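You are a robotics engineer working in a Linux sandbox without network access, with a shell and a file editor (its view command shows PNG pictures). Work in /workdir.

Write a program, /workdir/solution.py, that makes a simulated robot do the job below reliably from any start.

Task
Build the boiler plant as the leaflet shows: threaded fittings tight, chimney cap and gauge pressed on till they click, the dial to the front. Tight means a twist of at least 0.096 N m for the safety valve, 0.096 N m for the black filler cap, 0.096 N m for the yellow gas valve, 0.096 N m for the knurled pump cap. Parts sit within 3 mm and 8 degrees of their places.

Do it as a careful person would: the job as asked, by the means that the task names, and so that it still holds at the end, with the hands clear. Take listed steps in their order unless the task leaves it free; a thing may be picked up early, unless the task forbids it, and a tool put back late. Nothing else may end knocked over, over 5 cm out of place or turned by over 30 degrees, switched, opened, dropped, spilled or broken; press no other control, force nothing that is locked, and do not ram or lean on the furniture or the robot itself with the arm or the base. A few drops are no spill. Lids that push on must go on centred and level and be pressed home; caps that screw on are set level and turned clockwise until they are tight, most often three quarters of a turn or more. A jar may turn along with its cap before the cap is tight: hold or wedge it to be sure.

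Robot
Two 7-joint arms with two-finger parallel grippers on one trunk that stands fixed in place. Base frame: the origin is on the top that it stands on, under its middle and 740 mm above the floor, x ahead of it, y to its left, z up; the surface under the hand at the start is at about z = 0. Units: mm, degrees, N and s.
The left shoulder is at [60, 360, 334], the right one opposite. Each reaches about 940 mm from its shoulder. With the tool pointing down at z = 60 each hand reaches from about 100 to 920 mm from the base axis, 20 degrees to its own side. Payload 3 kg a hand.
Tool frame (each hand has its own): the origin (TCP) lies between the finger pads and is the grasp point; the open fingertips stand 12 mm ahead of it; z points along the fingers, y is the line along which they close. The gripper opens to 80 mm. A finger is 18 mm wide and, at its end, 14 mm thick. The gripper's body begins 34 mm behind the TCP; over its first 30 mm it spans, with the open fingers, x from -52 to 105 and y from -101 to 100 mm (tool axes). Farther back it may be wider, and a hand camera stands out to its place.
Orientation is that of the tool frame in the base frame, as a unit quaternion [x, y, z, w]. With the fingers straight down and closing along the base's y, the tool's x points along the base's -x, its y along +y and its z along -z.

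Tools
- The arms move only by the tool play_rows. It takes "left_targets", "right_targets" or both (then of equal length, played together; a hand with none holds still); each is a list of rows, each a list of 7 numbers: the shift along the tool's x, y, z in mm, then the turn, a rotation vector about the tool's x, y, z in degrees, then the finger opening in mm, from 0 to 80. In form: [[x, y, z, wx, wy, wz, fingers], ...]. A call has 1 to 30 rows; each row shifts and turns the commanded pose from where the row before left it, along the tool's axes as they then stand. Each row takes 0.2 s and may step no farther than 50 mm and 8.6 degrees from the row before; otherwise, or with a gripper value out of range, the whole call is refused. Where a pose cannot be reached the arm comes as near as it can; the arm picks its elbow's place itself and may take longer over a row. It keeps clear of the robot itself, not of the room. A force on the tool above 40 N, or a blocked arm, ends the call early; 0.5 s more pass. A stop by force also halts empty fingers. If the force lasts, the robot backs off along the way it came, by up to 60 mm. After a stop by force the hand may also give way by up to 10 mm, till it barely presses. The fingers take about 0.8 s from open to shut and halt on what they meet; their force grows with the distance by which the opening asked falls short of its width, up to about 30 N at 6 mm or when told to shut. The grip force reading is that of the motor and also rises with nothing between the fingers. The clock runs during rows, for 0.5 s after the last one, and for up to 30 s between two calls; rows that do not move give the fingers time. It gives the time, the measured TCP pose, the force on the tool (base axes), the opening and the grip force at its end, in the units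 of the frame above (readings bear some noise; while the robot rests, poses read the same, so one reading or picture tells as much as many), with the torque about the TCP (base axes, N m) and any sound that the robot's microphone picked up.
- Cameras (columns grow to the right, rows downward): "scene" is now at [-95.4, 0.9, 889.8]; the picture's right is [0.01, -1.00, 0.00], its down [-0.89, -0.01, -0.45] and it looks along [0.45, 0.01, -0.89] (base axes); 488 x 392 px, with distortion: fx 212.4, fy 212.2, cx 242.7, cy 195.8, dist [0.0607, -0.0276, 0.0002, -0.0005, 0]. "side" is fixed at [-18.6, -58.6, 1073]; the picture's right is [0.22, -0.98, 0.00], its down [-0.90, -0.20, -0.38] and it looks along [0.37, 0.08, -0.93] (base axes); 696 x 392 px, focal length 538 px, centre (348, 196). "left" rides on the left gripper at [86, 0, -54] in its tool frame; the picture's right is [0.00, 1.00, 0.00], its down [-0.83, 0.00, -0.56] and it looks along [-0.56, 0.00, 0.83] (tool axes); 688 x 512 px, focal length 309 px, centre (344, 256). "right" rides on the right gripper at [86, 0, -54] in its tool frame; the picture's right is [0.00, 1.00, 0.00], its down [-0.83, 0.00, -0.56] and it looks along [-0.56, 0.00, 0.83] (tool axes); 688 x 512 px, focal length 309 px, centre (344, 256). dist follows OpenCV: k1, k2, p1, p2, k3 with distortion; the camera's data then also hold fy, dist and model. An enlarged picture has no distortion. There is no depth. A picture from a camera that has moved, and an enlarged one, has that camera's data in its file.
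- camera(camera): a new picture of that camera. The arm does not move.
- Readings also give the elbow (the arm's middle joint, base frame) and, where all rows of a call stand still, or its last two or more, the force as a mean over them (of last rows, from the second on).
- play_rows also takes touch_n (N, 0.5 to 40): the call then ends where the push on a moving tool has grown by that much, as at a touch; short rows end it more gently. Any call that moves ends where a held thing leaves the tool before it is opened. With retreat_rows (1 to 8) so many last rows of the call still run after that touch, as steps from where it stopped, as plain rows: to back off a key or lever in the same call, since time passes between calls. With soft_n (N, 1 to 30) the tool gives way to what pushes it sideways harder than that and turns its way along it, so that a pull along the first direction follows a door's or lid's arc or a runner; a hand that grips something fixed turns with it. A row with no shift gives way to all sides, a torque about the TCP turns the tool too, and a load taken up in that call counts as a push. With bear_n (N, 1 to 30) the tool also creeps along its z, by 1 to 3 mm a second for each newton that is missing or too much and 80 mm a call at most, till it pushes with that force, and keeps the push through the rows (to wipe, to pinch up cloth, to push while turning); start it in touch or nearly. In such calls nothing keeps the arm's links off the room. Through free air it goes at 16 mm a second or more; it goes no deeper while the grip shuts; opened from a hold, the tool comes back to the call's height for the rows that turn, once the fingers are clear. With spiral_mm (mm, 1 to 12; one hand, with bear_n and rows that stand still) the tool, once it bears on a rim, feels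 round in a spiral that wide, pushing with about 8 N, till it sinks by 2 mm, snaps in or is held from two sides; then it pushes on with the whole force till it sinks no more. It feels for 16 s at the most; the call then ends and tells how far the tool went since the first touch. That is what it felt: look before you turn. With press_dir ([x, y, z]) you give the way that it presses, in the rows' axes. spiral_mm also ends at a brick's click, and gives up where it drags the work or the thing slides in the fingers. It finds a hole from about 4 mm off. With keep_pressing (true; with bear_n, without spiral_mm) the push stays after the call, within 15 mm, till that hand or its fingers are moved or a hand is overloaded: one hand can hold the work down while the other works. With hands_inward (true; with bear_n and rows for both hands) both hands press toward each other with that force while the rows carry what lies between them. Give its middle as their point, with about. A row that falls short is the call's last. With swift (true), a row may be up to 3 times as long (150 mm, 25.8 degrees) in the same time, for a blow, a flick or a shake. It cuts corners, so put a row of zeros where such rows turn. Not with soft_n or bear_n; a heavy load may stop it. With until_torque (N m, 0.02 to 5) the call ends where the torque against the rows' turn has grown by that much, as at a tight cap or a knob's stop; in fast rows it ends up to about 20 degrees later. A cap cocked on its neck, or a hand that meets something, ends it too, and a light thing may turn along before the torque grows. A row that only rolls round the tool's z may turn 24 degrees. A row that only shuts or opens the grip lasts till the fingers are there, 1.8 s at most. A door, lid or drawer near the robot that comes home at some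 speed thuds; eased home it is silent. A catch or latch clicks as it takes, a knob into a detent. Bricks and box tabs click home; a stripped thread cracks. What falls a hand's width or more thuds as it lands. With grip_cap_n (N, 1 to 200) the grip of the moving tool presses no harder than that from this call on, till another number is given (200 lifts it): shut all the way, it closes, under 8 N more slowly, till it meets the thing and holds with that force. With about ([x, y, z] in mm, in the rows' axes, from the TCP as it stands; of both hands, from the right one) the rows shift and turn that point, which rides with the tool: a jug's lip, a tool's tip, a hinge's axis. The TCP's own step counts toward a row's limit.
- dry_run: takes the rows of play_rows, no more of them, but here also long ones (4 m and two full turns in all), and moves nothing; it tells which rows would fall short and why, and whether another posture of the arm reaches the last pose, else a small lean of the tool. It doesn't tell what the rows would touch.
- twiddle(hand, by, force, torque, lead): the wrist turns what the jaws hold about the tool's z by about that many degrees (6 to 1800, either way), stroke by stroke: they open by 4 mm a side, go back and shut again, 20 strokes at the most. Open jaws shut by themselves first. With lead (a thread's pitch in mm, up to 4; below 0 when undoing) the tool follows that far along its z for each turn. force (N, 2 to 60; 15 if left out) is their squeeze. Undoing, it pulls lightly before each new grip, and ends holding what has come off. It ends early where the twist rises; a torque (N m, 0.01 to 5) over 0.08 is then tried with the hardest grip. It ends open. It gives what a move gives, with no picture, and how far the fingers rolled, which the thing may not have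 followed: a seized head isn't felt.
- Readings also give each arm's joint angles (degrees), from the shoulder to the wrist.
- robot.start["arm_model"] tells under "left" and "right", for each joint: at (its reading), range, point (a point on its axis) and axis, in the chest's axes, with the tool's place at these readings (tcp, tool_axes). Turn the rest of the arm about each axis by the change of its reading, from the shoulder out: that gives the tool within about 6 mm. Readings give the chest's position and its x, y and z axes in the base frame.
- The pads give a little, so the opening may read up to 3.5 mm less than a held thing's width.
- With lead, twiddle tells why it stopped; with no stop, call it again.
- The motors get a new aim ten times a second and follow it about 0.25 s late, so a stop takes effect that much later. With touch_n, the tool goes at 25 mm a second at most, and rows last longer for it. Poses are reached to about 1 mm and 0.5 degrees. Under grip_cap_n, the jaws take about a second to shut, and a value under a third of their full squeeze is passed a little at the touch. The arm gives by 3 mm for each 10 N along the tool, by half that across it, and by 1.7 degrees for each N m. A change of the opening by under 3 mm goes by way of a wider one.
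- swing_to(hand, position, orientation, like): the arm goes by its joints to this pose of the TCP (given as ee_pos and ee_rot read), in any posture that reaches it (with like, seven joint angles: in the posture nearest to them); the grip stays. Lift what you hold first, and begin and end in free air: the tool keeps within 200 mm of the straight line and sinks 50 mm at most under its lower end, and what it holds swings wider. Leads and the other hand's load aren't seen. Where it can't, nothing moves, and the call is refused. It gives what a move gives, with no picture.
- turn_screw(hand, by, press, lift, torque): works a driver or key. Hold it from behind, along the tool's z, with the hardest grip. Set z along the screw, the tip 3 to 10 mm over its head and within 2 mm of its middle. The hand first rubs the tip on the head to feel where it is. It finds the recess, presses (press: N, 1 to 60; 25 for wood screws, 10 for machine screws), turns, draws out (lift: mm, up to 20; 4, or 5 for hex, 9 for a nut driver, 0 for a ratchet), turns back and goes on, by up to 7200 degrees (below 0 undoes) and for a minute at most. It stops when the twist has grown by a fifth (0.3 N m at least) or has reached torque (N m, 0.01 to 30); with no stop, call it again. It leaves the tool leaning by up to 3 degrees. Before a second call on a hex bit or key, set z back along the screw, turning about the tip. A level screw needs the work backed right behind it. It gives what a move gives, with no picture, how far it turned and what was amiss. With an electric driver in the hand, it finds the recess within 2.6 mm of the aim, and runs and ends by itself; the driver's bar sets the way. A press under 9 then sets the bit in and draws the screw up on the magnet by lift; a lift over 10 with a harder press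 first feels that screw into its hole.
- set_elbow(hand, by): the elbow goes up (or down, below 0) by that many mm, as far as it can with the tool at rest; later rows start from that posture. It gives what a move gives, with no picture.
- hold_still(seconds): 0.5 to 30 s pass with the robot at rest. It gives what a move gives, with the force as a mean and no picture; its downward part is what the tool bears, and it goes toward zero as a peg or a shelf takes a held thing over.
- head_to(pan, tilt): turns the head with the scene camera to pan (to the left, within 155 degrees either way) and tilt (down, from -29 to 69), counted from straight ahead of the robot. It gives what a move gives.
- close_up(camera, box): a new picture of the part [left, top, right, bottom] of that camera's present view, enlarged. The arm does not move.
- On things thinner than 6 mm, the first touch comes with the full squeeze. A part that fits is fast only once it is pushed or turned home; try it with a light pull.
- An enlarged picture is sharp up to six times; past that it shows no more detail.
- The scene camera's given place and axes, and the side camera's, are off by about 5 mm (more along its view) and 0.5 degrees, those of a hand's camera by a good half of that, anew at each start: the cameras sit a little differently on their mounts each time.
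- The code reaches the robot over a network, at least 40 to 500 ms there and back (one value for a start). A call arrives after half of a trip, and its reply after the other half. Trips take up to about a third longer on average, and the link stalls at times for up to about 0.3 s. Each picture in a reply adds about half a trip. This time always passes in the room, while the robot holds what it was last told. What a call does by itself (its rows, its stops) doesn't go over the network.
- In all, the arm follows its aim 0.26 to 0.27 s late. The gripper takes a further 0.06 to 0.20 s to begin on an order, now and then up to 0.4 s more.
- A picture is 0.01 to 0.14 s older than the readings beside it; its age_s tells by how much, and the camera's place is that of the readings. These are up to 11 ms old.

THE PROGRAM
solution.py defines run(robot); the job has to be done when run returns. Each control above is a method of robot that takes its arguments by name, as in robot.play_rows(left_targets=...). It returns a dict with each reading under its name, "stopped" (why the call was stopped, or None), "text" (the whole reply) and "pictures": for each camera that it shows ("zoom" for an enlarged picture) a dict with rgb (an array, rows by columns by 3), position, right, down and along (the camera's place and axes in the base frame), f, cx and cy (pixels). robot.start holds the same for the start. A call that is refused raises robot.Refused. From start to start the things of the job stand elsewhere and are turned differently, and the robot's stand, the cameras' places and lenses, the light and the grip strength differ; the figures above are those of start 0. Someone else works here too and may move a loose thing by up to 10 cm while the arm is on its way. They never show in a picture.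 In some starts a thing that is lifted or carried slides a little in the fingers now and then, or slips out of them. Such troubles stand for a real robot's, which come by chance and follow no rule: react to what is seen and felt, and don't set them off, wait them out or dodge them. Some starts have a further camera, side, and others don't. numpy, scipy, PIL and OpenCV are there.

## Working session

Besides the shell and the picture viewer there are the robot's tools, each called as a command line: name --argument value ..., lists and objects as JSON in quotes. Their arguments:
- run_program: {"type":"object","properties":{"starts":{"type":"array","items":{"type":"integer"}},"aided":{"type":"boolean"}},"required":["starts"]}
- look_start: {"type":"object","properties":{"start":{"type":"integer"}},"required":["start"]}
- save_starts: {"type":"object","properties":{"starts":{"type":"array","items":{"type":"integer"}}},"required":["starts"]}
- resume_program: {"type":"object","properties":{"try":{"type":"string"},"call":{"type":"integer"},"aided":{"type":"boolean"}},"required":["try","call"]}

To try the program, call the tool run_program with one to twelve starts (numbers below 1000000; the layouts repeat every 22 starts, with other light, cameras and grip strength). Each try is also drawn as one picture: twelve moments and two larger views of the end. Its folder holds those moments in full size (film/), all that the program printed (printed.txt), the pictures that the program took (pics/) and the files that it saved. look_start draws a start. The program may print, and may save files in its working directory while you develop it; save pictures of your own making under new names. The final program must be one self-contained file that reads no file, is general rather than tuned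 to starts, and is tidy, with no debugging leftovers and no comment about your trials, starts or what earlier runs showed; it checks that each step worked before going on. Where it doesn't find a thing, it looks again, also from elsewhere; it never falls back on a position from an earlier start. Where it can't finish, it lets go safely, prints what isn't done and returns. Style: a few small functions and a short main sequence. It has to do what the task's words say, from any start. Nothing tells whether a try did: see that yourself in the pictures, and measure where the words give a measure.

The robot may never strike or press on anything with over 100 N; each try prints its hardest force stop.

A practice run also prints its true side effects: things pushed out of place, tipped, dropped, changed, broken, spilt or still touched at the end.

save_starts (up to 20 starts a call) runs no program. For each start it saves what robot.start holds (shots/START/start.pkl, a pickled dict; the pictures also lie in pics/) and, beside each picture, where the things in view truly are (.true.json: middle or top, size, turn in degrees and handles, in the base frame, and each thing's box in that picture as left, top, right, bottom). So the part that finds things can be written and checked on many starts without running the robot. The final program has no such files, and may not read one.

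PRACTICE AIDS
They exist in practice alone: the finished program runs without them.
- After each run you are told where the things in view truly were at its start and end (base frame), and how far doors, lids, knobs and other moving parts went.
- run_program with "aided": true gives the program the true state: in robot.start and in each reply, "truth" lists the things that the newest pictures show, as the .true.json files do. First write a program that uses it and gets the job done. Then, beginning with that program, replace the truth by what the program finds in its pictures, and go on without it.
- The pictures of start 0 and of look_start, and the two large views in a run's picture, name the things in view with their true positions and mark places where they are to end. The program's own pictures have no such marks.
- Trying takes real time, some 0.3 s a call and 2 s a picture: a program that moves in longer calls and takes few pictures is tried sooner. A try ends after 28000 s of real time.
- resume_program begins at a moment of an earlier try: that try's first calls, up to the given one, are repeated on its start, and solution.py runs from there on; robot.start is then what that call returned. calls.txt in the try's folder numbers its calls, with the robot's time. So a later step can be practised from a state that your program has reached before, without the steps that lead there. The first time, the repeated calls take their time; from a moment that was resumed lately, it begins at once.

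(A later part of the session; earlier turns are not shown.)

```bash
cd /workdir; ls; ls runs | tail -20; wc -l src/* dev/*
```

```text
__pycache__
bak
build.sh
data
dev
pics
runs
shots
solution.py
src
start0
tmp
014_start19
014_start3
014_start4
014_start5
014_start6
014_start7
014_start8
014_start9
015_start10
015_start19
015_start3
015_start9
016_start3
017_start0
017_start10
017_start3
018_start0
018_start10
018_start3
018_start9
    86 src/00_head.py
   155 src/10_shapes.py
   167 src/20_kit.py
    85 src/25_room.py
   213 src/40_arm.py
   107 src/45_view.py
   114 src/50_edges.py
   297 src/55_colours.py
   214 src/60_grasp.py
   230 src/70_skills.py
   148 src/90_main.py
    54 dev/ba.py
    47 dev/base.py
    47 dev/calib0.py
    28 dev/d1.py
    10 dev/d2.py
    20 dev/d3.py
    21 dev/d4.py
    15 dev/d5.py
    47 dev/dims.py
    34 dev/g1.py
    14 dev/g2.py
    17 dev/g3.py
    19 dev/g4.py
     3 dev/gm.py
    93 dev/hooks.py
    32 dev/kit0.py
     3 dev/lg.sh
    54 dev/lib.py
    13 dev/m_survey.py
    29 dev/m_t1.py
    29 dev/m_t2.py
     9 dev/mont.py
    19 dev/p1.py
    18 dev/p2.py
    40 dev/p3.py
    23 dev/p4.py
     7 dev/p5.py
    11 dev/p6.py
    10 dev/strip.py
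     3 dev/v1.py
    10 dev/v2.py
  2595 total
```

```bash
cd /workdir; cat src/00_head.py src/20_kit.py src/25_room.py
```

```text
"""Builds the boiler plant of the leaflet with two arms and their hand cameras."""
import itertools
from collections import Counter, namedtuple
from contextlib import suppress
from functools import cached_property, lru_cache

import cv2
import numpy as np
from scipy.linalg import block_diag
from scipy.spatial.transform import Rotation

cv2.setNumThreads(1)


# ---------------------------------------------------------------- poses (4 x 4 matrices, mm, degrees)

UP = np.array([0.0, 0.0, 1.0])


def unit(v):
    return v / (np.linalg.norm(v, axis=-1, keepdims=True) + 1e-12)


def frame(at=(0, 0, 0), rot=np.eye(3)):
    """The pose, or stack of poses, with this origin and rotation."""
    at, rot = np.asarray(at, float), np.asarray(rot, float)
    T = np.zeros(np.broadcast_shapes(at.shape[:-1], rot.shape[:-2]) + (4, 4))
    T[..., :3, :3], T[..., :3, 3], T[..., 3, 3] = rot, at, 1
    return T


def shift(x=0.0, y=0.0, z=0.0):
    return frame((x, y, z))


def spin(vector):
    """The pose, or stack of poses, turned by a rotation vector."""
    return frame(rot=Rotation.from_rotvec(np.array(vector, float), degrees=True).as_matrix())


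def turn(axis, angle):
    return spin(np.multiply.outer(np.asarray(angle, float), np.eye(3)["xyz".index(axis)]))


def inv(T):
    back = np.swapaxes(T[..., :3, :3], -1, -2)
    return frame(-(back @ T[..., :3, 3:])[..., 0], back)


def carry(T, points):
    """Points given in the frame (or stack of frames) T, in the frame that T is given in."""
    return np.asarray(points) @ np.swapaxes(T[..., :3, :3], -1, -2) + T[..., None, :3, 3]


def rotvec(T):
    return Rotation.from_matrix(T[..., :3, :3]).as_rotvec(degrees=True)


def angle(u, v):
    return np.degrees(np.arccos(np.clip((unit(u) * unit(v)).sum(-1), -1, 1)))


def nudge(T, step, about):
    """T shifted by step[:3] and turned by the rotation vector step[3:] about a point."""
    step = np.asarray(step, float)
    return frame(about + step[..., :3]) @ spin(step[..., 3:]) @ frame(-np.asarray(about)) @ T


def blend(A, B, share):
    """The poses these shares of the way from A to B."""
    share = np.asarray(share, float)[..., None]
    turned = A[..., :3, :3] @ spin(share * rotvec(inv(A) @ B))[..., :3, :3]
    return frame(A[..., :3, 3] + share * (B - A)[..., :3, 3], turned)


def apart(A, B):
    """The distance and the angle between two poses."""
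    return np.linalg.norm((A - B)[..., :3, 3], axis=-1), np.linalg.norm(rotvec(inv(A) @ B), axis=-1)


def repeated(counts):
    """Each index as often as its count says, and the number of each repeat."""
    index = np.repeat(np.arange(len(counts)), counts)
    return index, np.arange(len(index)) - (np.cumsum(counts) - counts)[index]




# ---------------------------------------------------------------- the kit

class Thing:
    """Something on the table. Its pose is None until it has been found."""

    def __init__(self, name, *pieces, turns=1):
        self.name, self.shape, self.pose = name, Shape(*pieces), None
        self.twins = turn("z", np.arange(turns) * 360 / turns)

    @property
    def middle(self):
        return carry(self.pose, [self.shape.middle])[0]


class Part(Thing):
    """A part of the plant.

    grips: the pairs of faces that the pads can hold. holder: where its holder on the board has it.
    seat: the one or two things that it stands on, each with the point there that it comes to.
    depth: how far it goes in or over, and thread: how much of that by turning. finish: "screw" or "click".
    """

    def __init__(self, name, *pieces, grips, seat, depth, thread=0, finish=None, holder=None, turns=24):
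        super().__init__(name, *pieces, turns=turns)
        self.grips, self.seat, self.depth, self.thread, self.finish = grips, seat, depth, thread, finish
        self.holder, self.hosts, self.round = holder, [host for host, _ in seat], turns > 2
        self.built = self.fast = False

    @property
    def place(self):
        points = np.array([carry(host.pose, [point])[0] for host, point in self.seat])
        x, y, _ = points[1] - points[0] if len(points) > 1 else PLATE.pose[:3, 0]
        return frame(points.mean(0)) @ turn("z", np.degrees(np.arctan2(y, x)))


def faces(width, low, high, half_breadth=0, turned=HERE, x=0):
    """Pairs of faces to grip: the frame midway (y runs across them), the width, half the height and breadth."""
    return [(shift(x, 0, (low + high) / 2) @ T, width, (high - low) / 2, half_breadth) for T in turned.reshape(-1, 4, 4)]


def stud(material, radius, high):
    return lathe(material, [0, 0, radius - 1, 0, radius, 1, radius, high, 0, high], sides=16)


def nut(across, low, high, pose=HERE):
    return rod(BRASS, across / 2, low, high, pose, 6, 0.8)


def saddle(name, x):
    return Part(name, block(BLACK, 9.85, 29.75, 0, 34), lathe(STEEL, [3, 34, 3, 44.3, 1.5, 46, 0, 46], sides=16),
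                grips=faces(19.7, 1, 33, 16, QUARTER) + faces(59.5, 1, 33, 9), seat=[(PLATE, (x, 45, 8))], depth=6, turns=2)


def pipe(name, colour, half, seat, holder):
    pieces = [rod(colour, 5.95, 9.7 - half, half - 9.7, shift(z=36) @ turn("y", 90))]
    for side in (HERE, turn("z", 180)):
        leg = side @ shift(half)
        bend = [leg @ shift(-8.9, 0, 27.1) @ turn("y", -a) @ shift(8.9) for a in (0, 22.5, 45, 67.5, 90)]
        pieces += [lathe(BRASS, [0, 0, 1.75, 0, 2.85, 1, 2.85, 8], leg, 16), nut(11.4, 7.65, 16, leg),
                   sweep(COPPER, 2.46, [leg @ shift(z=15)] + bend + [bend[-1] @ shift(z=2)])]
    grips = faces(11.9, 36, 36, half - 10, turn("x", np.add.outer([0, 90], range(-26, 27, 13)).ravel())) + faces(11.4, 8, 15.5, 3, QUARTER, half)
    return Part(name, *pieces, grips=grips + faces(2 * half + 4.9, 17, 28, 0, QUARTER), seat=seat, depth=8,
                holder=holder @ QUARTER, turns=2)


def boiler_pieces():
    along = shift(z=28.4) @ turn("y", 90)
    pieces = [rod(LAGGING, 28.45, -81.7, 81.7, along, 36), socket(COPPER, 6.3, 0.8, 13.6, 3.5, shift(-19, -39.1)),
              rod(COPPER, 3.5, 15, 35, shift(-19, 0, 7.7) @ turn("x", 90), 12)]
    pieces += [lathe(BRASS, [28.4, x - 2.5, 28.75, x - 2.5, 28.75, x + 2.5, 28.4, x + 2.5], along, 36)
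               for x in (-79.1, -46, 28, 79.1)]
    for end in (HERE, turn("z", 180)):
        pieces += [lathe(COPPER, [28, 81.7, 28, 88, 26, 90, 0, 90], end @ along, 36),
                   block(BRASS, 8, 19.85, 0, 4, end @ shift(88.2)), block(BRASS, 4.2, 14, 4, 11.4, end @ shift(88.2)),
                   lathe(BRASS, [3.35, 0, 9.5, 0, 9.5, 4.2, 3.35, 4.2, 3.35, 0], end @ shift(102))]
    for x, r in ((-68, 9), (9, 10)):
        pieces += [lathe(BRASS, [14, 52, 14, 58.9, r, 58.9], shift(x)),
                   lathe(COPPER, [r, 58.9, r, 70.1, r - 2.3, 72.4, 0, 72.4], shift(x))]
    return pieces + [socket(COPPER, 7.8, 55, 65.7, hole, shift(x)) for x, hole in ((-28, 4.3), (45, 4.3), (76, 3.85))]


RIM = [3.67, 8, 3.67, 13.7, 1.4, 13.7, 0, 12.3, 0, 8]
POCKETS = [(-102, 45, 10.45, 30.45), (102, 45, 10.45, 30.45), (0, 45, 66.45, 17.45), (-90, -54.1, 25.45, 25.45),
           (25, -58, 52.45, 12.45)]
RINGS = [(-125, 85, 4.2), (-125, 25, 4.2), (-55, 85, 3.8), (-55, 25, 4.2), (-55, -35, 3.9), (31, -92, 5.2),
         (35, 91.5, 3.2), (35, 38.5, 3.2), (115, 87, 3.2), (115, 23, 3.2), (115, -33, 3.2), (115, -77, 3.2)]
PAGE = shift(0, -75, 5.5) @ turn("x", 60) @ shift(y=150)

PLATE = Thing("bedplate", block(ENAMEL, 139.4, 89.3, 0, 7.6), block(BRASS, 35, 6, 7.9, 8.1, shift(65, -14)),
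              *[fence(STEEL, a, b, RIM, shift(x, y)) for x, y, a, b in POCKETS],
              lathe(STEEL, np.add(RIM, [22.4, 0] * 5), shift(113.2, -58), 48))
BOARD = Thing("plain board", block(WOOD, 164.6, 119.55, 0, 10))
RACK = Thing("board with holders", block(WOOD, 164.6, 119.55, 0, 10),
             *[lathe(WOOD, [r + 5.7, 10, r + 5.7, 18.2, r, 18.2, r, 10], shift(x, y), 16) for x, y, r in RINGS])
LEAFLET = Thing("leaflet", fence(PAPER, 211, 150, [0, -1, 0, 0, -150, 0], PAGE), block(GREEN, 211, 150, -4, -1, PAGE),
                block(GREEN, 211, 78, 0, 4))

LEFT_SADDLE, RIGHT_SADDLE = saddle("left saddle", -102), saddle("right saddle", 102)
BURNER = Part("burner", fence(BRASS, 65.5, 16.8, [-16.8, 0, 0, 0, 0, 19.7, -4, 19.7]),
              block(WHITE, 61.1, 13.2, 19.7, 19.9), socket(BRASS, 6.3, 7, 47.6, 3.5, shift(-56, -46.1)),
              rod(BRASS, 3.9, 16, 41, shift(-56, 0, 11.8) @ turn("x", 90), 12),
              grips=faces(33.6, 1, 19, 25), seat=[(PLATE, (0, 45, 8))], depth=6, turns=1)
BOILER = Part("boiler", *boiler_pieces(), grips=faces(56.9, 28.4, 28.4, 20),
              seat=[(LEFT_SADDLE, (0, 0, 34)), (RIGHT_SADDLE, (0, 0, 34))], depth=12, turns=1)
FILLER = Part("filler cap", stud(STEEL, 3.9, 6.9),
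              lathe(BLACK, [0, 6.9, 8.6, 6.9, 9.65, 7.9, 9.65, 18.8, 8.35, 20.2, 0, 20.2]),
              grips=faces(19.3, 8, 18.8), seat=[(BOILER, (45, 0, 58.8))], depth=7, thread=2.6, finish="screw",
              holder=shift(-125, 25, 11.3))
SAFETY = Part("safety valve", stud(BRASS, 4, 6.7), nut(16, 6.7, 17.2), rod(STEEL, 1.25, 37, 43, sides=12),
              lathe(BRASS, [6, 17.2, 6, 33.2, 6.9, 33.2, 6.9, 37.1, 0, 37.1]),
              grips=faces(13.8, 27, 37), seat=[(BOILER, (-28, 0, 59))], depth=7, thread=2.8, finish="screw",
              holder=shift(-125, 85, 11.5))
DIAL = shift(z=41.2) @ turn("x", 90)
GAUGE = Part("gauge", stud(BRASS, 3.5, 8), nut(14.4, 8, 16.3), lathe(BRASS, [4, 16.3, 4, 25.5], sides=16),
             lathe(BRASS, [0, -7, 15, -7, 16.4, -5.6, 16.4, 4, 16.9, 4, 16.9, 6.4, 15, 6.4], DIAL, 32),
             lathe(WHITE, [15, 6.4, 0, 6.4], DIAL, 32),
             grips=faces(13.4, 31, 52, 10) + faces(33.4, 41.2, 41.2, 6, turn("y", range(-50, 51, 25)) @ QUARTER), seat=[(BOILER, (76, 0, 57.3))],
             depth=8, finish="click", holder=shift(-55, 85, 10.2), turns=1)
CHIMNEY = Part("chimney", lathe(BLACK, [9.3, 0, 11.9, 0, 11.9, 52.1, 10.5, 52.1, 10.5, 59, 9.5, 60, 8.5, 60, 9.3, 0]),
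               grips=faces(23.8, 26, 52), seat=[(BOILER, (-68, 0, 58.9))], depth=13.5)
DOME = Part("dome", lathe(BRASS, [0, 14, 10.4, 14, 10.4, 0, 15, 0] + [
    v for a in np.radians(range(0, 91, 15)) for v in (15 * np.cos(a), 18.3 + 11.8 * np.sin(a))]),
    grips=faces(30, 1, 19), seat=[(BOILER, (9, 0, 58.9))], depth=13.5)
CHIMNEY_CAP = Part("chimney cap", lathe(COPPER, [11, 0, 13.4, 0, 13.4, 9.25, 15.3, 12.2, 15.3, 13.2, 12, 14.15,
                                                 11, 14.15, 11, 0]),
                   grips=faces(30.6, 9, 14), seat=[(CHIMNEY, (0, 0, 52.1))], depth=8, finish="click")
WATER = Part("water tank", lathe(BLUE, [0, 0, 22, 0, 22, 35, 20, 37.6, 6, 40], sides=36),
             socket(BRASS, 6.3, 39, 47.6, 3.5), grips=faces(44, 12, 35), seat=[(PLATE, (113.2, -58, 8))], depth=6)
PUMP = Part("pump", block(COPPER, 51.8, 11.8, 0, 19), socket(COPPER, 7.2, 19, 28.7, 4, shift(-8)),
            socket(COPPER, 8.4, 19, 41.5, 5.35, shift(21)),
            *[socket(COPPER, 6.3, 19, 47.6, 3.45, shift(x)) for x in (-44, 44)],
            grips=faces(23.6, 1, 18.5, 25) + faces(37.7, 25, 41.5, 0, QUARTER, 31.45),
            seat=[(PLATE, (25, -58, 8))], depth=6, turns=1)
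GAS = Part("gas tank", block(RED, 24.8, 24.8, 0, 6), lathe(RED, [23, 6, 23, 43.3, 20, 48.5, 7, 53], sides=36),
           socket(BRASS, 7.85, 51, 60.5, 4.3), socket(BRASS, 6.3, 29.7, 47.6, 3.5, shift(34)),
           rod(BRASS, 3.1, 22, 29, shift(z=33.2) @ turn("y", 90), 12),
           grips=faces(46, 8, 43, 0, turn("z", range(-60, 61, 15))), seat=[(PLATE, (-90, -54.1, 8))],
           depth=6, turns=1)
WING = Part("wing valve", stud(STEEL, 3.55, 7.4), rod(STEEL, 6.1, 7.4, 19, bevel=1.05), grips=faces(12.2, 8.5, 18) + faces(7.1, 1, 7),
            seat=[(PUMP, (-8, 0, 20.7))], depth=8, holder=shift(-55, -35, 10.8))
PUMP_CAP = Part("pump cap", lathe(BRASS, [0, 22, 7.6, 22, 7.6, 0, 11.4, 0, 11.4, 12.3, 11.7, 12.3, 11.7, 23.5,
                                          10.5, 25.2, 0, 25.2]),
                grips=faces(23.4, 8, 23.5), seat=[(PUMP, (-8, 0, 19))], depth=21.5, thread=4.7, finish="screw")
GAS_VALVE = Part("gas valve", stud(BRASS, 4, 6.6), nut(13, 6.6, 14.1), lathe(STEEL, [3.4, 14.1, 3.4, 21.1], sides=16),
                 lathe(YELLOW, [0, 21.1, 10.6, 21.1, 11.7, 22.1, 11.7, 29.4, 10.35, 30.7, 0, 30.7]),
                 grips=faces(23.4, 22, 29.4), seat=[(GAS, (0, 0, 53.9))], depth=7, thread=2.8, finish="screw",
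                 holder=shift(-55, 25, 11.6))
RAM = Part("pump ram", stud(STEEL, 5, 30.2), lathe(BLACK, [5, 30.2, 8, 33.2, 8, 43.3, 6.5, 46.3, 0, 46.3]),
           grips=faces(16, 33.2, 43.3), seat=[(PUMP, (21, 0, 19))], depth=22.5, holder=shift(31, -92, 10))
GAS_PIPE = pipe("yellow pipe", YELLOW, 26.5, [(GAS, (34, 0, 40)), (BURNER, (-56, -46.1, 40))], shift(35, 65, 10.6))
FEED_PIPE = pipe("white pipe", WHITE, 32, [(PUMP, (-44, 0, 40)), (BOILER, (-19, -39.1, 6))], shift(115, 55, 10.6))
WATER_PIPE = pipe("blue pipe", BLUE, 22, [(PUMP, (44, 0, 40)), (WATER, (0, 0, 40))], shift(115, -55, 10.6))

FURNITURE = [BOARD, RACK, LEAFLET, PLATE]
PARTS = [LEFT_SADDLE, RIGHT_SADDLE, BURNER, BOILER, FILLER, SAFETY, CHIMNEY, DOME, GAUGE, CHIMNEY_CAP, PUMP, WATER,
         GAS, WING, PUMP_CAP, GAS_VALVE, RAM, GAS_PIPE, FEED_PIPE, WATER_PIPE]


def standing():
    """The things whose places on the table are known."""
    return [thing for thing in FURNITURE + PARTS if thing.pose is not None]


def loose():
    return [part for part in PARTS if part.pose is not None and not part.built]


# ---------------------------------------------------------------- room to move

LENS = shift(86, 0, -54) @ turn("y", -34) @ turn("z", 90)
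PALM = Shape(block(WHITE, 18, 96, -44, -34), block(WHITE, 20, 102, -101, -40), block(BLACK, 12, 17, -77, -41, shift(-41)))
WRIST = Shape(block(BLACK, 14, 22, -12.5, 12.5, shift(91, 0, -63) @ turn("y", -33)), rod(WHITE, 46, -160, -101),
              block(BLACK, 34, 15, -97, -76, shift(54)), block(WHITE, 32, 45, -146, -104, shift(y=-45)))
FINGER = Shape(block(BLACK, 9, 7.35, -6, 12, shift(y=7.35)), block(WHITE, 10, 6.5, -14, -4, shift(y=14.5)),
               block(WHITE, 10.5, 7.25, -34, -14, shift(y=19.25)))
BODY_POINTS = np.concatenate([PALM.underside(6), WRIST.underside(10)])
SWEPT_POINTS = np.concatenate([BODY_POINTS, PALM.underside(14) - 40 * UP, WRIST.underside(16) - 40 * UP])
FINGER_POINTS = FINGER.underside(3.5)
POSTS = np.array([(60, 360, 80), (60, -360, 80), (10, 290, 70), (10, -290, 70), (0, 0, 62)])
POST_BALLS = np.array([(x, y, z, r) for x, y, r in POSTS for z in range(15, 100 if x == 10 else 400, 50)])
BENCH = np.array([[70, -680], [725, 760]])
MARGINS = np.array([0, 1, 2, 3, 5, 8, 13, 20])
CORNER, EXTENT = np.array([-250, -900]), np.array([1150, 1800])


def finger_poses(opening):
    return turn("z", [0, 180]) @ shift(y=opening / 2)


def finger_points(opening):
    return carry(finger_poses(opening), FINGER_POINTS).reshape(-1, 3)


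def hand_points(opening):
    return np.concatenate([BODY_POINTS, finger_points(opening)])


def post_room(points, posts=POSTS):
    """How far the nearest of these points stays from the robot's own posts."""
    return np.min([np.hypot(points[..., 0] - x, points[..., 1] - y).min(-1) - r for x, y, r in posts], axis=0)


def wall_room(balls):
    """How far the nearest of these balls stays from the wall behind the table."""
    return BENCH[1, 0] + 12 - (balls[..., 0] + balls[..., 3]).max(-1)


@lru_cache(60)
def height_patch(shape, pose):
    """A body from above: its first cell, and for each margin its height (in quarter mm) within that margin."""
    points = carry(np.reshape(pose, (4, 4)), shape.cloud)
    cells = np.clip(np.round(points[:, :2] - CORNER).astype(int), 25, EXTENT - 26)
    first = cells.min(0) - 22
    layers = [np.zeros(cells.max(0) - first + 23, np.int16)]
    np.maximum.at(layers[0], tuple((cells - first).T), (4 * points[:, 2]).astype(np.int16))
    layers[0] = cv2.morphologyEx(layers[0], cv2.MORPH_CLOSE, np.ones((3, 3), np.uint8))
    for r in np.diff(MARGINS):
        layers.append(cv2.dilate(layers[-1], cv2.getStructuringElement(cv2.MORPH_ELLIPSE, (2 * r + 1, 2 * r + 1))))
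    return first, np.stack(layers, -1)


class Relief:
    """The table from above, with the things found on it and a least height for what is not known yet."""

    def __init__(self, without=(), more=(), floor=0):
        self.heights = np.full((*EXTENT, len(MARGINS)), 4 * floor, np.int16)
        for thing, pose in [(t, t.pose) for t in standing() if t not in without] + list(more):
            (x, y), patch = height_patch(thing.shape, tuple(pose.ravel().round(3)))
            part = self.heights[x:x + len(patch), y:y + patch.shape[1]]
            np.maximum(part, patch, out=part)
        self.heights = self.heights.reshape(-1, len(MARGINS))

    def cells(self, points):
        x, y = (np.clip(points[..., k] + (0.5 - CORNER[k]), 0, EXTENT[k] - 1).astype(np.int32) for k in (0, 1))
        return x * EXTENT[1] + y

    def depth(self, points, margin=-1):
        """How far each point lies under the tops within a margin of it."""
        return self.heights[self.cells(points), margin] / 4 - points[..., 2]

    def room(self, poses, points):
        """For each pose, how near (up to the widest margin) the nearest of the points that it carries comes."""
        room, points = np.full(len(poses), float(MARGINS[-1])), points.astype("f4")
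        for first in range(0, len(poses), 100):
            moved = carry(poses[first:first + 100].astype("f4"), points)
            which, k = np.nonzero(self.depth(moved) > -MARGINS[-1])
            near = moved[which, k]
            above = near[:, 2:] - self.heights[self.cells(near)] / np.float32(4)
            np.minimum.at(room, first + which, np.minimum(above, MARGINS).max(1))
        return room
```

```bash
cd /workdir; cat src/40_arm.py src/45_view.py
```

```text
# ---------------------------------------------------------------- the arms

ARMS, READINGS = [], {}
TOOL_DOWN = turn("y", 180)


class Trouble(Exception):
    """A step did not work out."""


class Lost(Trouble):
    """A thing is no longer where it was known to be; its pose tells where to begin looking."""

    def __init__(self, thing):
        super().__init__(f"the {thing.name} is not where it was")
        self.thing = thing


def paced(path, step=45):
    """Poses along a path, a row apart, eased at both ends."""
    far, turned = apart(path[:-1], path[1:])
    way = np.r_[0, np.cumsum(np.maximum(far / step, turned / 8) + 1e-6)]
    count = np.arange(int(way[-1]) + 3) + 0.5
    pace = np.minimum(np.minimum(count, count[::-1]), 2)
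    at = np.interp(np.cumsum(pace) / pace.sum() * way[-1], way, np.arange(len(path)))
    k = np.minimum(at.astype(int), len(path) - 2)
    return blend(path[k], path[k + 1], at - k)


def ball_gap(balls, others):
    """The least gap between each set of balls (x, y, z, radius) and some others."""
    between = np.linalg.norm(balls[..., None, :3] - others[:, :3], axis=-1) - balls[..., None, 3] - others[:, 3]
    return between.min((-1, -2))


class Arm:
    """One arm with its gripper and camera, and the part that it holds (with that part's pose in the hand)."""

    def __init__(self, robot, side):
        model, chest = robot.start["arm_model"][side], np.array(robot.start["chest position"])
        self.robot, self.side, self.opening, self.load, self.hold = robot, side, 80.0, None, None
        self.sign = 1 if side == "left" else -1
        self.zero, (self.low, self.high) = np.array(model["at"]), np.transpose(model["range"])
        self.joints, self.axes = model["point"] + chest, unit(np.array(model["axis"]))
        self.tool, self.mount = frame(model["tcp"] + chest, np.transpose(model["tool_axes"])), HERE
        self.home = shift(370, 580 * self.sign, 360) @ turn("z", 35 * self.sign) @ TOOL_DOWN
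        self.refused, self.trail = [], self.pose[None]

    def reads(self, name):
        return np.array(READINGS[f"{self.side}_{name}"], float)

    @property
    def pose(self):
        return frame(self.reads("ee_pos"), Rotation.from_quat(self.reads("ee_rot")).as_matrix())

    @property
    def other(self):
        return ARMS[ARMS[0] is self]

    @property
    def parked(self):
        return apart(self.pose, self.home)[0] < 20

    def links(self, angles):
        """How each link has moved from the model's posture at these joint angles."""
        turned = spin(((angles - self.zero)[..., None] * self.axes).reshape(-1, 3)).reshape(-1, 7, 4, 4)
        links = frame(self.joints) @ turned @ frame(-self.joints)
        for k in range(1, 7):
            links[:, k] = links[:, k - 1] @ links[:, k]
        return links

    def solve(self, poses):
        """Joint angles for each pose, and their strain: 0 is easy, from 10 on the pose is out of reach."""
        toward = poses[:, :3, 3] - 207 * poses[:, :3, 2] - self.joints[0]
        bearing = np.degrees(np.arctan2(toward[:, 1], toward[:, 0]))
        upright = poses[:, :2, 1] * [-1, 1] - poses[:, 1::-1, 0]
        roll = (self.sign * (np.degrees(np.arctan2(*upright.T)) - bearing) + 225) % 360 - 225
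        easy = np.column_stack([-self.sign * bearing, np.tile([5, 0, 120, 0, 60], (len(poses), 1)), roll.clip(-200, 110)])
        angles = easy.copy()
        for left in range(14, -1, -1):
            links = self.links(angles)
            tool = links[:, 6] @ self.tool
            miss = np.c_[(poses - tool)[:, :3, 3] / 7, rotvec(poses @ inv(tool))]
            axes, points = ((links[..., :3, :3] @ v[..., None])[..., 0] for v in (self.axes, self.joints))
            lever = np.radians(np.cross(axes, tool[:, None, :3, 3] - points - links[..., :3, 3])) / 7
            rates = np.concatenate([lever, axes], 2)
            ease = (easy - angles) * [0.1, 0, 0.3, 0, 0.1, 0, 0] * (left > 4)
            pull = np.linalg.solve(rates.transpose(0, 2, 1) @ rates + 0.003 * np.eye(6),
                                   miss[..., None] - rates.transpose(0, 2, 1) @ ease[..., None])
            step = (rates @ pull)[..., 0] + ease
            angles = (angles + step / np.maximum(abs(step).max(1, keepdims=True) / 25, 1)).clip(self.low + 3, self.high - 3)
        spare = np.minimum(angles - self.low, self.high - angles)
        spare[:, 3] = np.minimum(spare[:, 3], angles[:, 3] - 30)
        strain = (np.maximum(1 - spare / 20, 0) ** 2).sum(1) * 8 + (angles[:, [2, 4]] ** 2).sum(1) / 8000
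        return angles, strain + 100 * (np.linalg.norm(miss, axis=1) > 0.3)

    def balls(self, angles):
        """Balls (x, y, z, radius) that fill out the arm: upper arm, forearm, wrist, then the hand."""
        links = self.links(angles)
        joints = (links[..., :3, :3] @ self.joints[..., None])[..., 0] + links[..., :3, 3]
        chain = np.array([[2, 2, 0, 0], [0, 4, 0, 0], [0, 0, 4, 0], [0, 0, 3, 1], [0, 0, 2, 2], [0, 0, 1, 3], [0, 0, 0, 4]])
        hand = carry(links[:, 6] @ self.tool, [(0, 0, -205), (0, 0, -135), (0, -62, -90), (0, 62, -70), (0, 0, -70),
                                               (88, 0, -66), (0, -35, -12), (0, 35, -12)])
        centres = np.concatenate([chain / 4 @ joints[:, [1, 2, 3, 4]], hand], 1)
        radii = [75, 75, 75, 70, 70, 70, 70, 62, 52, 62, 52, 52, 32, 34, 34]
        return np.concatenate([centres, np.broadcast_to(np.c_[radii], (len(links), len(radii), 1))], 2)

    @property
    def body(self):
        return self.balls(self.reads("joint angles"))[0]

    @property
    def solids(self):
        return [(PALM, self.pose)] + [(FINGER, pose) for pose in self.pose @ finger_poses(self.reads("opening"))]

    def strain(self, poses, relief):
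        """Joint angles and strain for each pose, counting how near the arm comes to things, the wall and the robot."""
        angles, strain = self.solve(poses)
        balls = self.balls(angles)
        around = balls[:, 2:8, None, :3] + balls[:, 2:8, None, 3:] * spread(14)
        posts = np.minimum(post_room(carry(poses, hand_points(60)[::12])) - 24, post_room(around[:, -1]) - 10)
        shoulder = ball_gap(balls, np.array([[*self.other.joints[1], 138]]))
        strain += np.maximum(24 - np.min([posts, shoulder, wall_room(balls)], axis=0), 0) / 3
        for pose in self.refused:
            far, turned = apart(poses, pose)
            strain += 12 * np.exp(-(far / 40) ** 2 - (turned / 20) ** 2)
        return angles, strain + np.maximum(relief.depth(around).max((1, 2)) + 20, 0) / 2

    def rows(self, poses):
        steps = inv(np.concatenate([[self.pose], poses[:-1]])) @ poses
        return np.c_[steps[:, :3, 3], rotvec(steps), np.full(len(steps), self.opening)].tolist()

    def play(self, rows, **options):
        """Plays rows of any number; tells why they stopped, if they did."""
        for first in range(0, len(rows), 30):
            READINGS.update(self.robot.play_rows(**{f"{self.side}_targets": rows[first:first + 30]}, **options))
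            note_play(self, rows, options)  # dev
            part = self.load
            if part and part.finish == "click" and "snap" in READINGS["text"]:
                part.fast = True
            if part and self.reads("opening") < 2:
                self.load, part.pose = None, self.pose @ self.hold
                raise Lost(part)
            if READINGS["stopped"]:
                return READINGS["stopped"]

    def follow(self, poses, **options):
        return self.play(self.rows(poses), **options)

    def go(self, goal, step=45, **options):
        """Moves straight to a pose."""
        return self.follow(paced(np.array([self.pose, goal]), step), **options)

    def grip(self, opening, **options):
        self.opening = float(opening)
        self.play([[0.0] * 6 + [self.opening]], **options)
        return self.reads("opening")

    def route(self, goal, relief):
        """The way to a pose: up, across clear of the wall, the posts and whatever stands between, and down."""
        share, now = np.linspace(-0.15, 1.15, 66).clip(0, 1), self.reads("joint angles")
        angles = now + share[:, None] * (self.solve(goal[None])[0] - now)
        path = self.links(angles)[:, 6] @ self.tool
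        path = path @ blend(inv(path[0]) @ self.pose, inv(path[-1]) @ goal, share)
        points = hand_points(self.opening)
        if self.load:
            points = np.concatenate([points, carry(self.hold, self.load.shape.cloud[::10])])
        push = np.outer(np.maximum(25 - wall_room(self.balls(angles)), 0), [-1, 0])
        for post in POSTS[[0, 1, -1]]:
            room = post_room(carry(path, points[::6]), [post])
            push += unit(path[:, :2, 3] - post[:2]) * np.maximum(65 - room, 0)[:, None]
        path[:, :2, 3] += push * np.interp(np.arange(66), [0, 7, 58, 65], [0, 1, 1, 0])[:, None]
        moved = carry(path, points)
        height = path[:, 2, 3] + np.maximum(relief.depth(moved) + 16, (30 if self.load else 80) - moved[..., 2]).max(1).clip(0)
        path[:, 2, 3] = np.minimum(np.maximum.accumulate(height), np.maximum.accumulate(height[::-1])[::-1])
        legs = [np.array([self.pose, path[0]]), path, np.array([path[-1], goal])]
        return np.concatenate([paced(leg) for leg in legs if leg is path or apart(*leg)[0] > 0.5])

    def can_follow(self, path):
        """Asks the robot whether it would get all along a path."""
        rows = self.rows(path[::-(len(path) // 30 + 1)][::-1])
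        reply = self.robot.dry_run(**{f"{self.side}_targets": rows})["text"]
        note_dry(self, reply, path)  # dev
        return "short" not in reply

    def travel(self, goal, relief, beyond=(), helping=False):
        """Moves to a pose, if it can go on from there to some others. Unless it comes to help, the other arm parks."""
        if not helping:
            self.other.park(relief)
        path = self.route(goal, relief)
        if self.can_follow(np.array([*path, *beyond])):
            self.trail = np.array([self.pose, *path])
            stopped = self.follow(path)
            note("travel", self.side, *apart(self.pose, goal), self.reads("joint angles").round())  # dev
            if not stopped and np.less(apart(self.pose, goal), (12, 3)).all():
                return True
            self.withdraw()
        self.refused = self.refused[-12:] + [[goal, *beyond][-1]]
        return False

    def withdraw(self):
        """Goes back the way that it last travelled."""
        far, turned = apart(self.trail, self.pose)
        self.follow(paced(np.array([self.pose, *self.trail[np.argmin(far + 5 * turned)::-1]])))

    def park(self, relief):
        """Goes to its own side, high over the table; where the direct way is barred, it first goes back."""
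        if not self.parked:
            if not self.can_follow(self.route(self.home, relief)):
                self.withdraw()
            self.follow(self.route(self.home, relief))


# ---------------------------------------------------------------- views

class View:
    """A picture of a hand's camera: the whole, or enlarged round a point."""

    def __init__(self, arm, point=None, radius=None):
        self.arm, self.hand, self.offset = arm, arm.pose, np.zeros(3)
        self.robot_parts = [part for each in ARMS for part in each.solids] + [(WRIST, arm.other.pose)]
        self.arm_balls = np.concatenate([arm.body[:5], arm.other.body[:10], POST_BALLS])
        if radius is None:
            picture = arm.robot.camera(camera=arm.side)["pictures"][arm.side]
        else:
            seen = carry(inv(arm.pose @ LENS @ arm.mount), [point])[0]
            half = np.clip(309 * radius * np.linalg.norm(seen) / seen[2] ** 2, 43, 256) * np.array([344 / 256, 1])
            centre = np.clip(309 * seen[:2] / seen[2] + [344, 256], half, [688, 512] - half)
            box = np.r_[centre - half, centre + half].round().astype(int).tolist()
            picture = arm.robot.close_up(camera=arm.side, box=box)["pictures"]["zoom"]
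        self.rgb, self.f, self.centre = picture["rgb"], picture["f"], np.array([picture["cx"], picture["cy"]]) - 0.5
        self.given = frame(picture["position"], np.column_stack([picture[k] for k in ("right", "down", "along")]))
        keep_view(self)  # dev

    @property
    def pose(self):
        return frame(self.offset) @ self.given @ self.arm.mount

    @property
    def eye(self):
        return self.pose[:3, 3]

    def project(self, points):
        pose = self.pose.astype(points.dtype)
        seen = (points - pose[:3, 3]) @ pose[:3, :3]
        return seen[..., :2] * (self.f / np.maximum(seen[..., 2:], 1)) + self.centre.astype(points.dtype)


def viewpoints(point, distances, slopes):
    """Tool poses from which the camera sees a point, and the directions from that point to the camera."""
    heading, slope, distance = np.array(list(itertools.product(range(0, 360, 15), slopes, distances)), float).T
    sight = (turn("z", heading) @ turn("y", slope))[:, :3, 0] * -1
    turned = turn("z", heading) @ turn("y", np.clip(slope - 64, -30, 8)) @ TOOL_DOWN
    return frame(point + sight * distance[:, None] - (turned @ LENS)[:, :3, 3]) @ turned, sight


def go_and_see(arms, point, relief, distances, slopes, dislike, helping=False):
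    """Brings one of the arms to where its camera has the best free sight of a point."""
    poses, sights = viewpoints(point, distances, slopes)
    choices = []
    for arm in arms:
        angles, strain = arm.strain(poses, relief)
        points = carry(poses, hand_points(arm.opening)[::3])
        cost = strain + dislike(sights, (poses @ LENS)[:, :3, 3]) + abs(angles - arm.reads("joint angles")).max(1) / 150
        cost += np.maximum(relief.depth(points).max(1) + 18, 0) * 10 + np.maximum(70 - post_room(points), 0) / 10
        cost += np.maximum(-arm.sign * poses[:, 1, 3], 0) / 100 + 1.5 * (not helping and not arm.other.parked)
        choices += [(cost[k], arm.side, k, arm, angles[k]) for k in np.nonzero((strain < 8) & (cost < 40))[0]]
    failed = []
    for _, _, k, arm, angles in sorted(choices):
        way = np.linspace(arm.reads("joint angles"), angles, 12)[1:]
        fresh = len(failed) < 5 and all(other is not arm or angle(sights[k], sight) > 25 for other, sight in failed)
        if fresh and (not helping or ball_gap(arm.balls(way), arm.other.body).min() > 40):
            if arm.travel(poses[k], relief, helping=helping):
                return arm
            failed.append((arm, sights[k]))
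    return None


def unlike(earlier):
    """A dislike for sights near earlier ones."""
    return lambda sights, eyes: sum(6 * np.exp(-(angle(sights, e) / 40) ** 2) for e in earlier)


def survey(points, floor, distances, slopes, count):
    """Whole pictures of each point from several sides, taken from above a least height."""
    views, relief = [], Relief(floor=floor)
    for point in points:
        sights = []
        for _ in range(count):
            arm = go_and_see([ARMS[int(point[1] < 0)]], point, relief, distances, slopes, unlike(sights))
            if arm:
                views.append(View(arm))
                sights.append(views[-1].eye - point)
    return views


def close_look(point, radius, earlier, without=(), arms=ARMS, targets=None):
    """One more enlarged picture of a point, with a free sight and from another side than these; none if it can't be had."""
    bodies = [(thing.shape, thing.pose) for thing in standing() if thing not in without]
    bodies += arms[0].other.solids if len(arms) == 1 else []
    quads = np.concatenate([carry(pose, shape.quads) for shape, pose in bodies])
    targets = point + radius / 4 * spread(6) * [1, 1, 0] if targets is None else targets

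    def dislike(sights, eyes):
        blocked = np.mean([hidden(eyes, target, quads) for target in targets], axis=0)
        return 12 * blocked + unlike([eye - point for eye in earlier])(sights, eyes) + np.linalg.norm(eyes - point, axis=1) / 100

    distances = np.array([180, 240, 320]) + radius / 2
    arm = go_and_see(arms, point, Relief(), distances, [32, 45, 58], dislike, helping=len(arms) == 1)
    return [View(arm, point, radius)] if arm else []


def look_at(point, radius, without, count=2):
    """Enlarged pictures of a point from several sides."""
    views = []
    for _ in range(count):
        views += close_look(point, radius, [view.eye for view in views], without)
    return views
```

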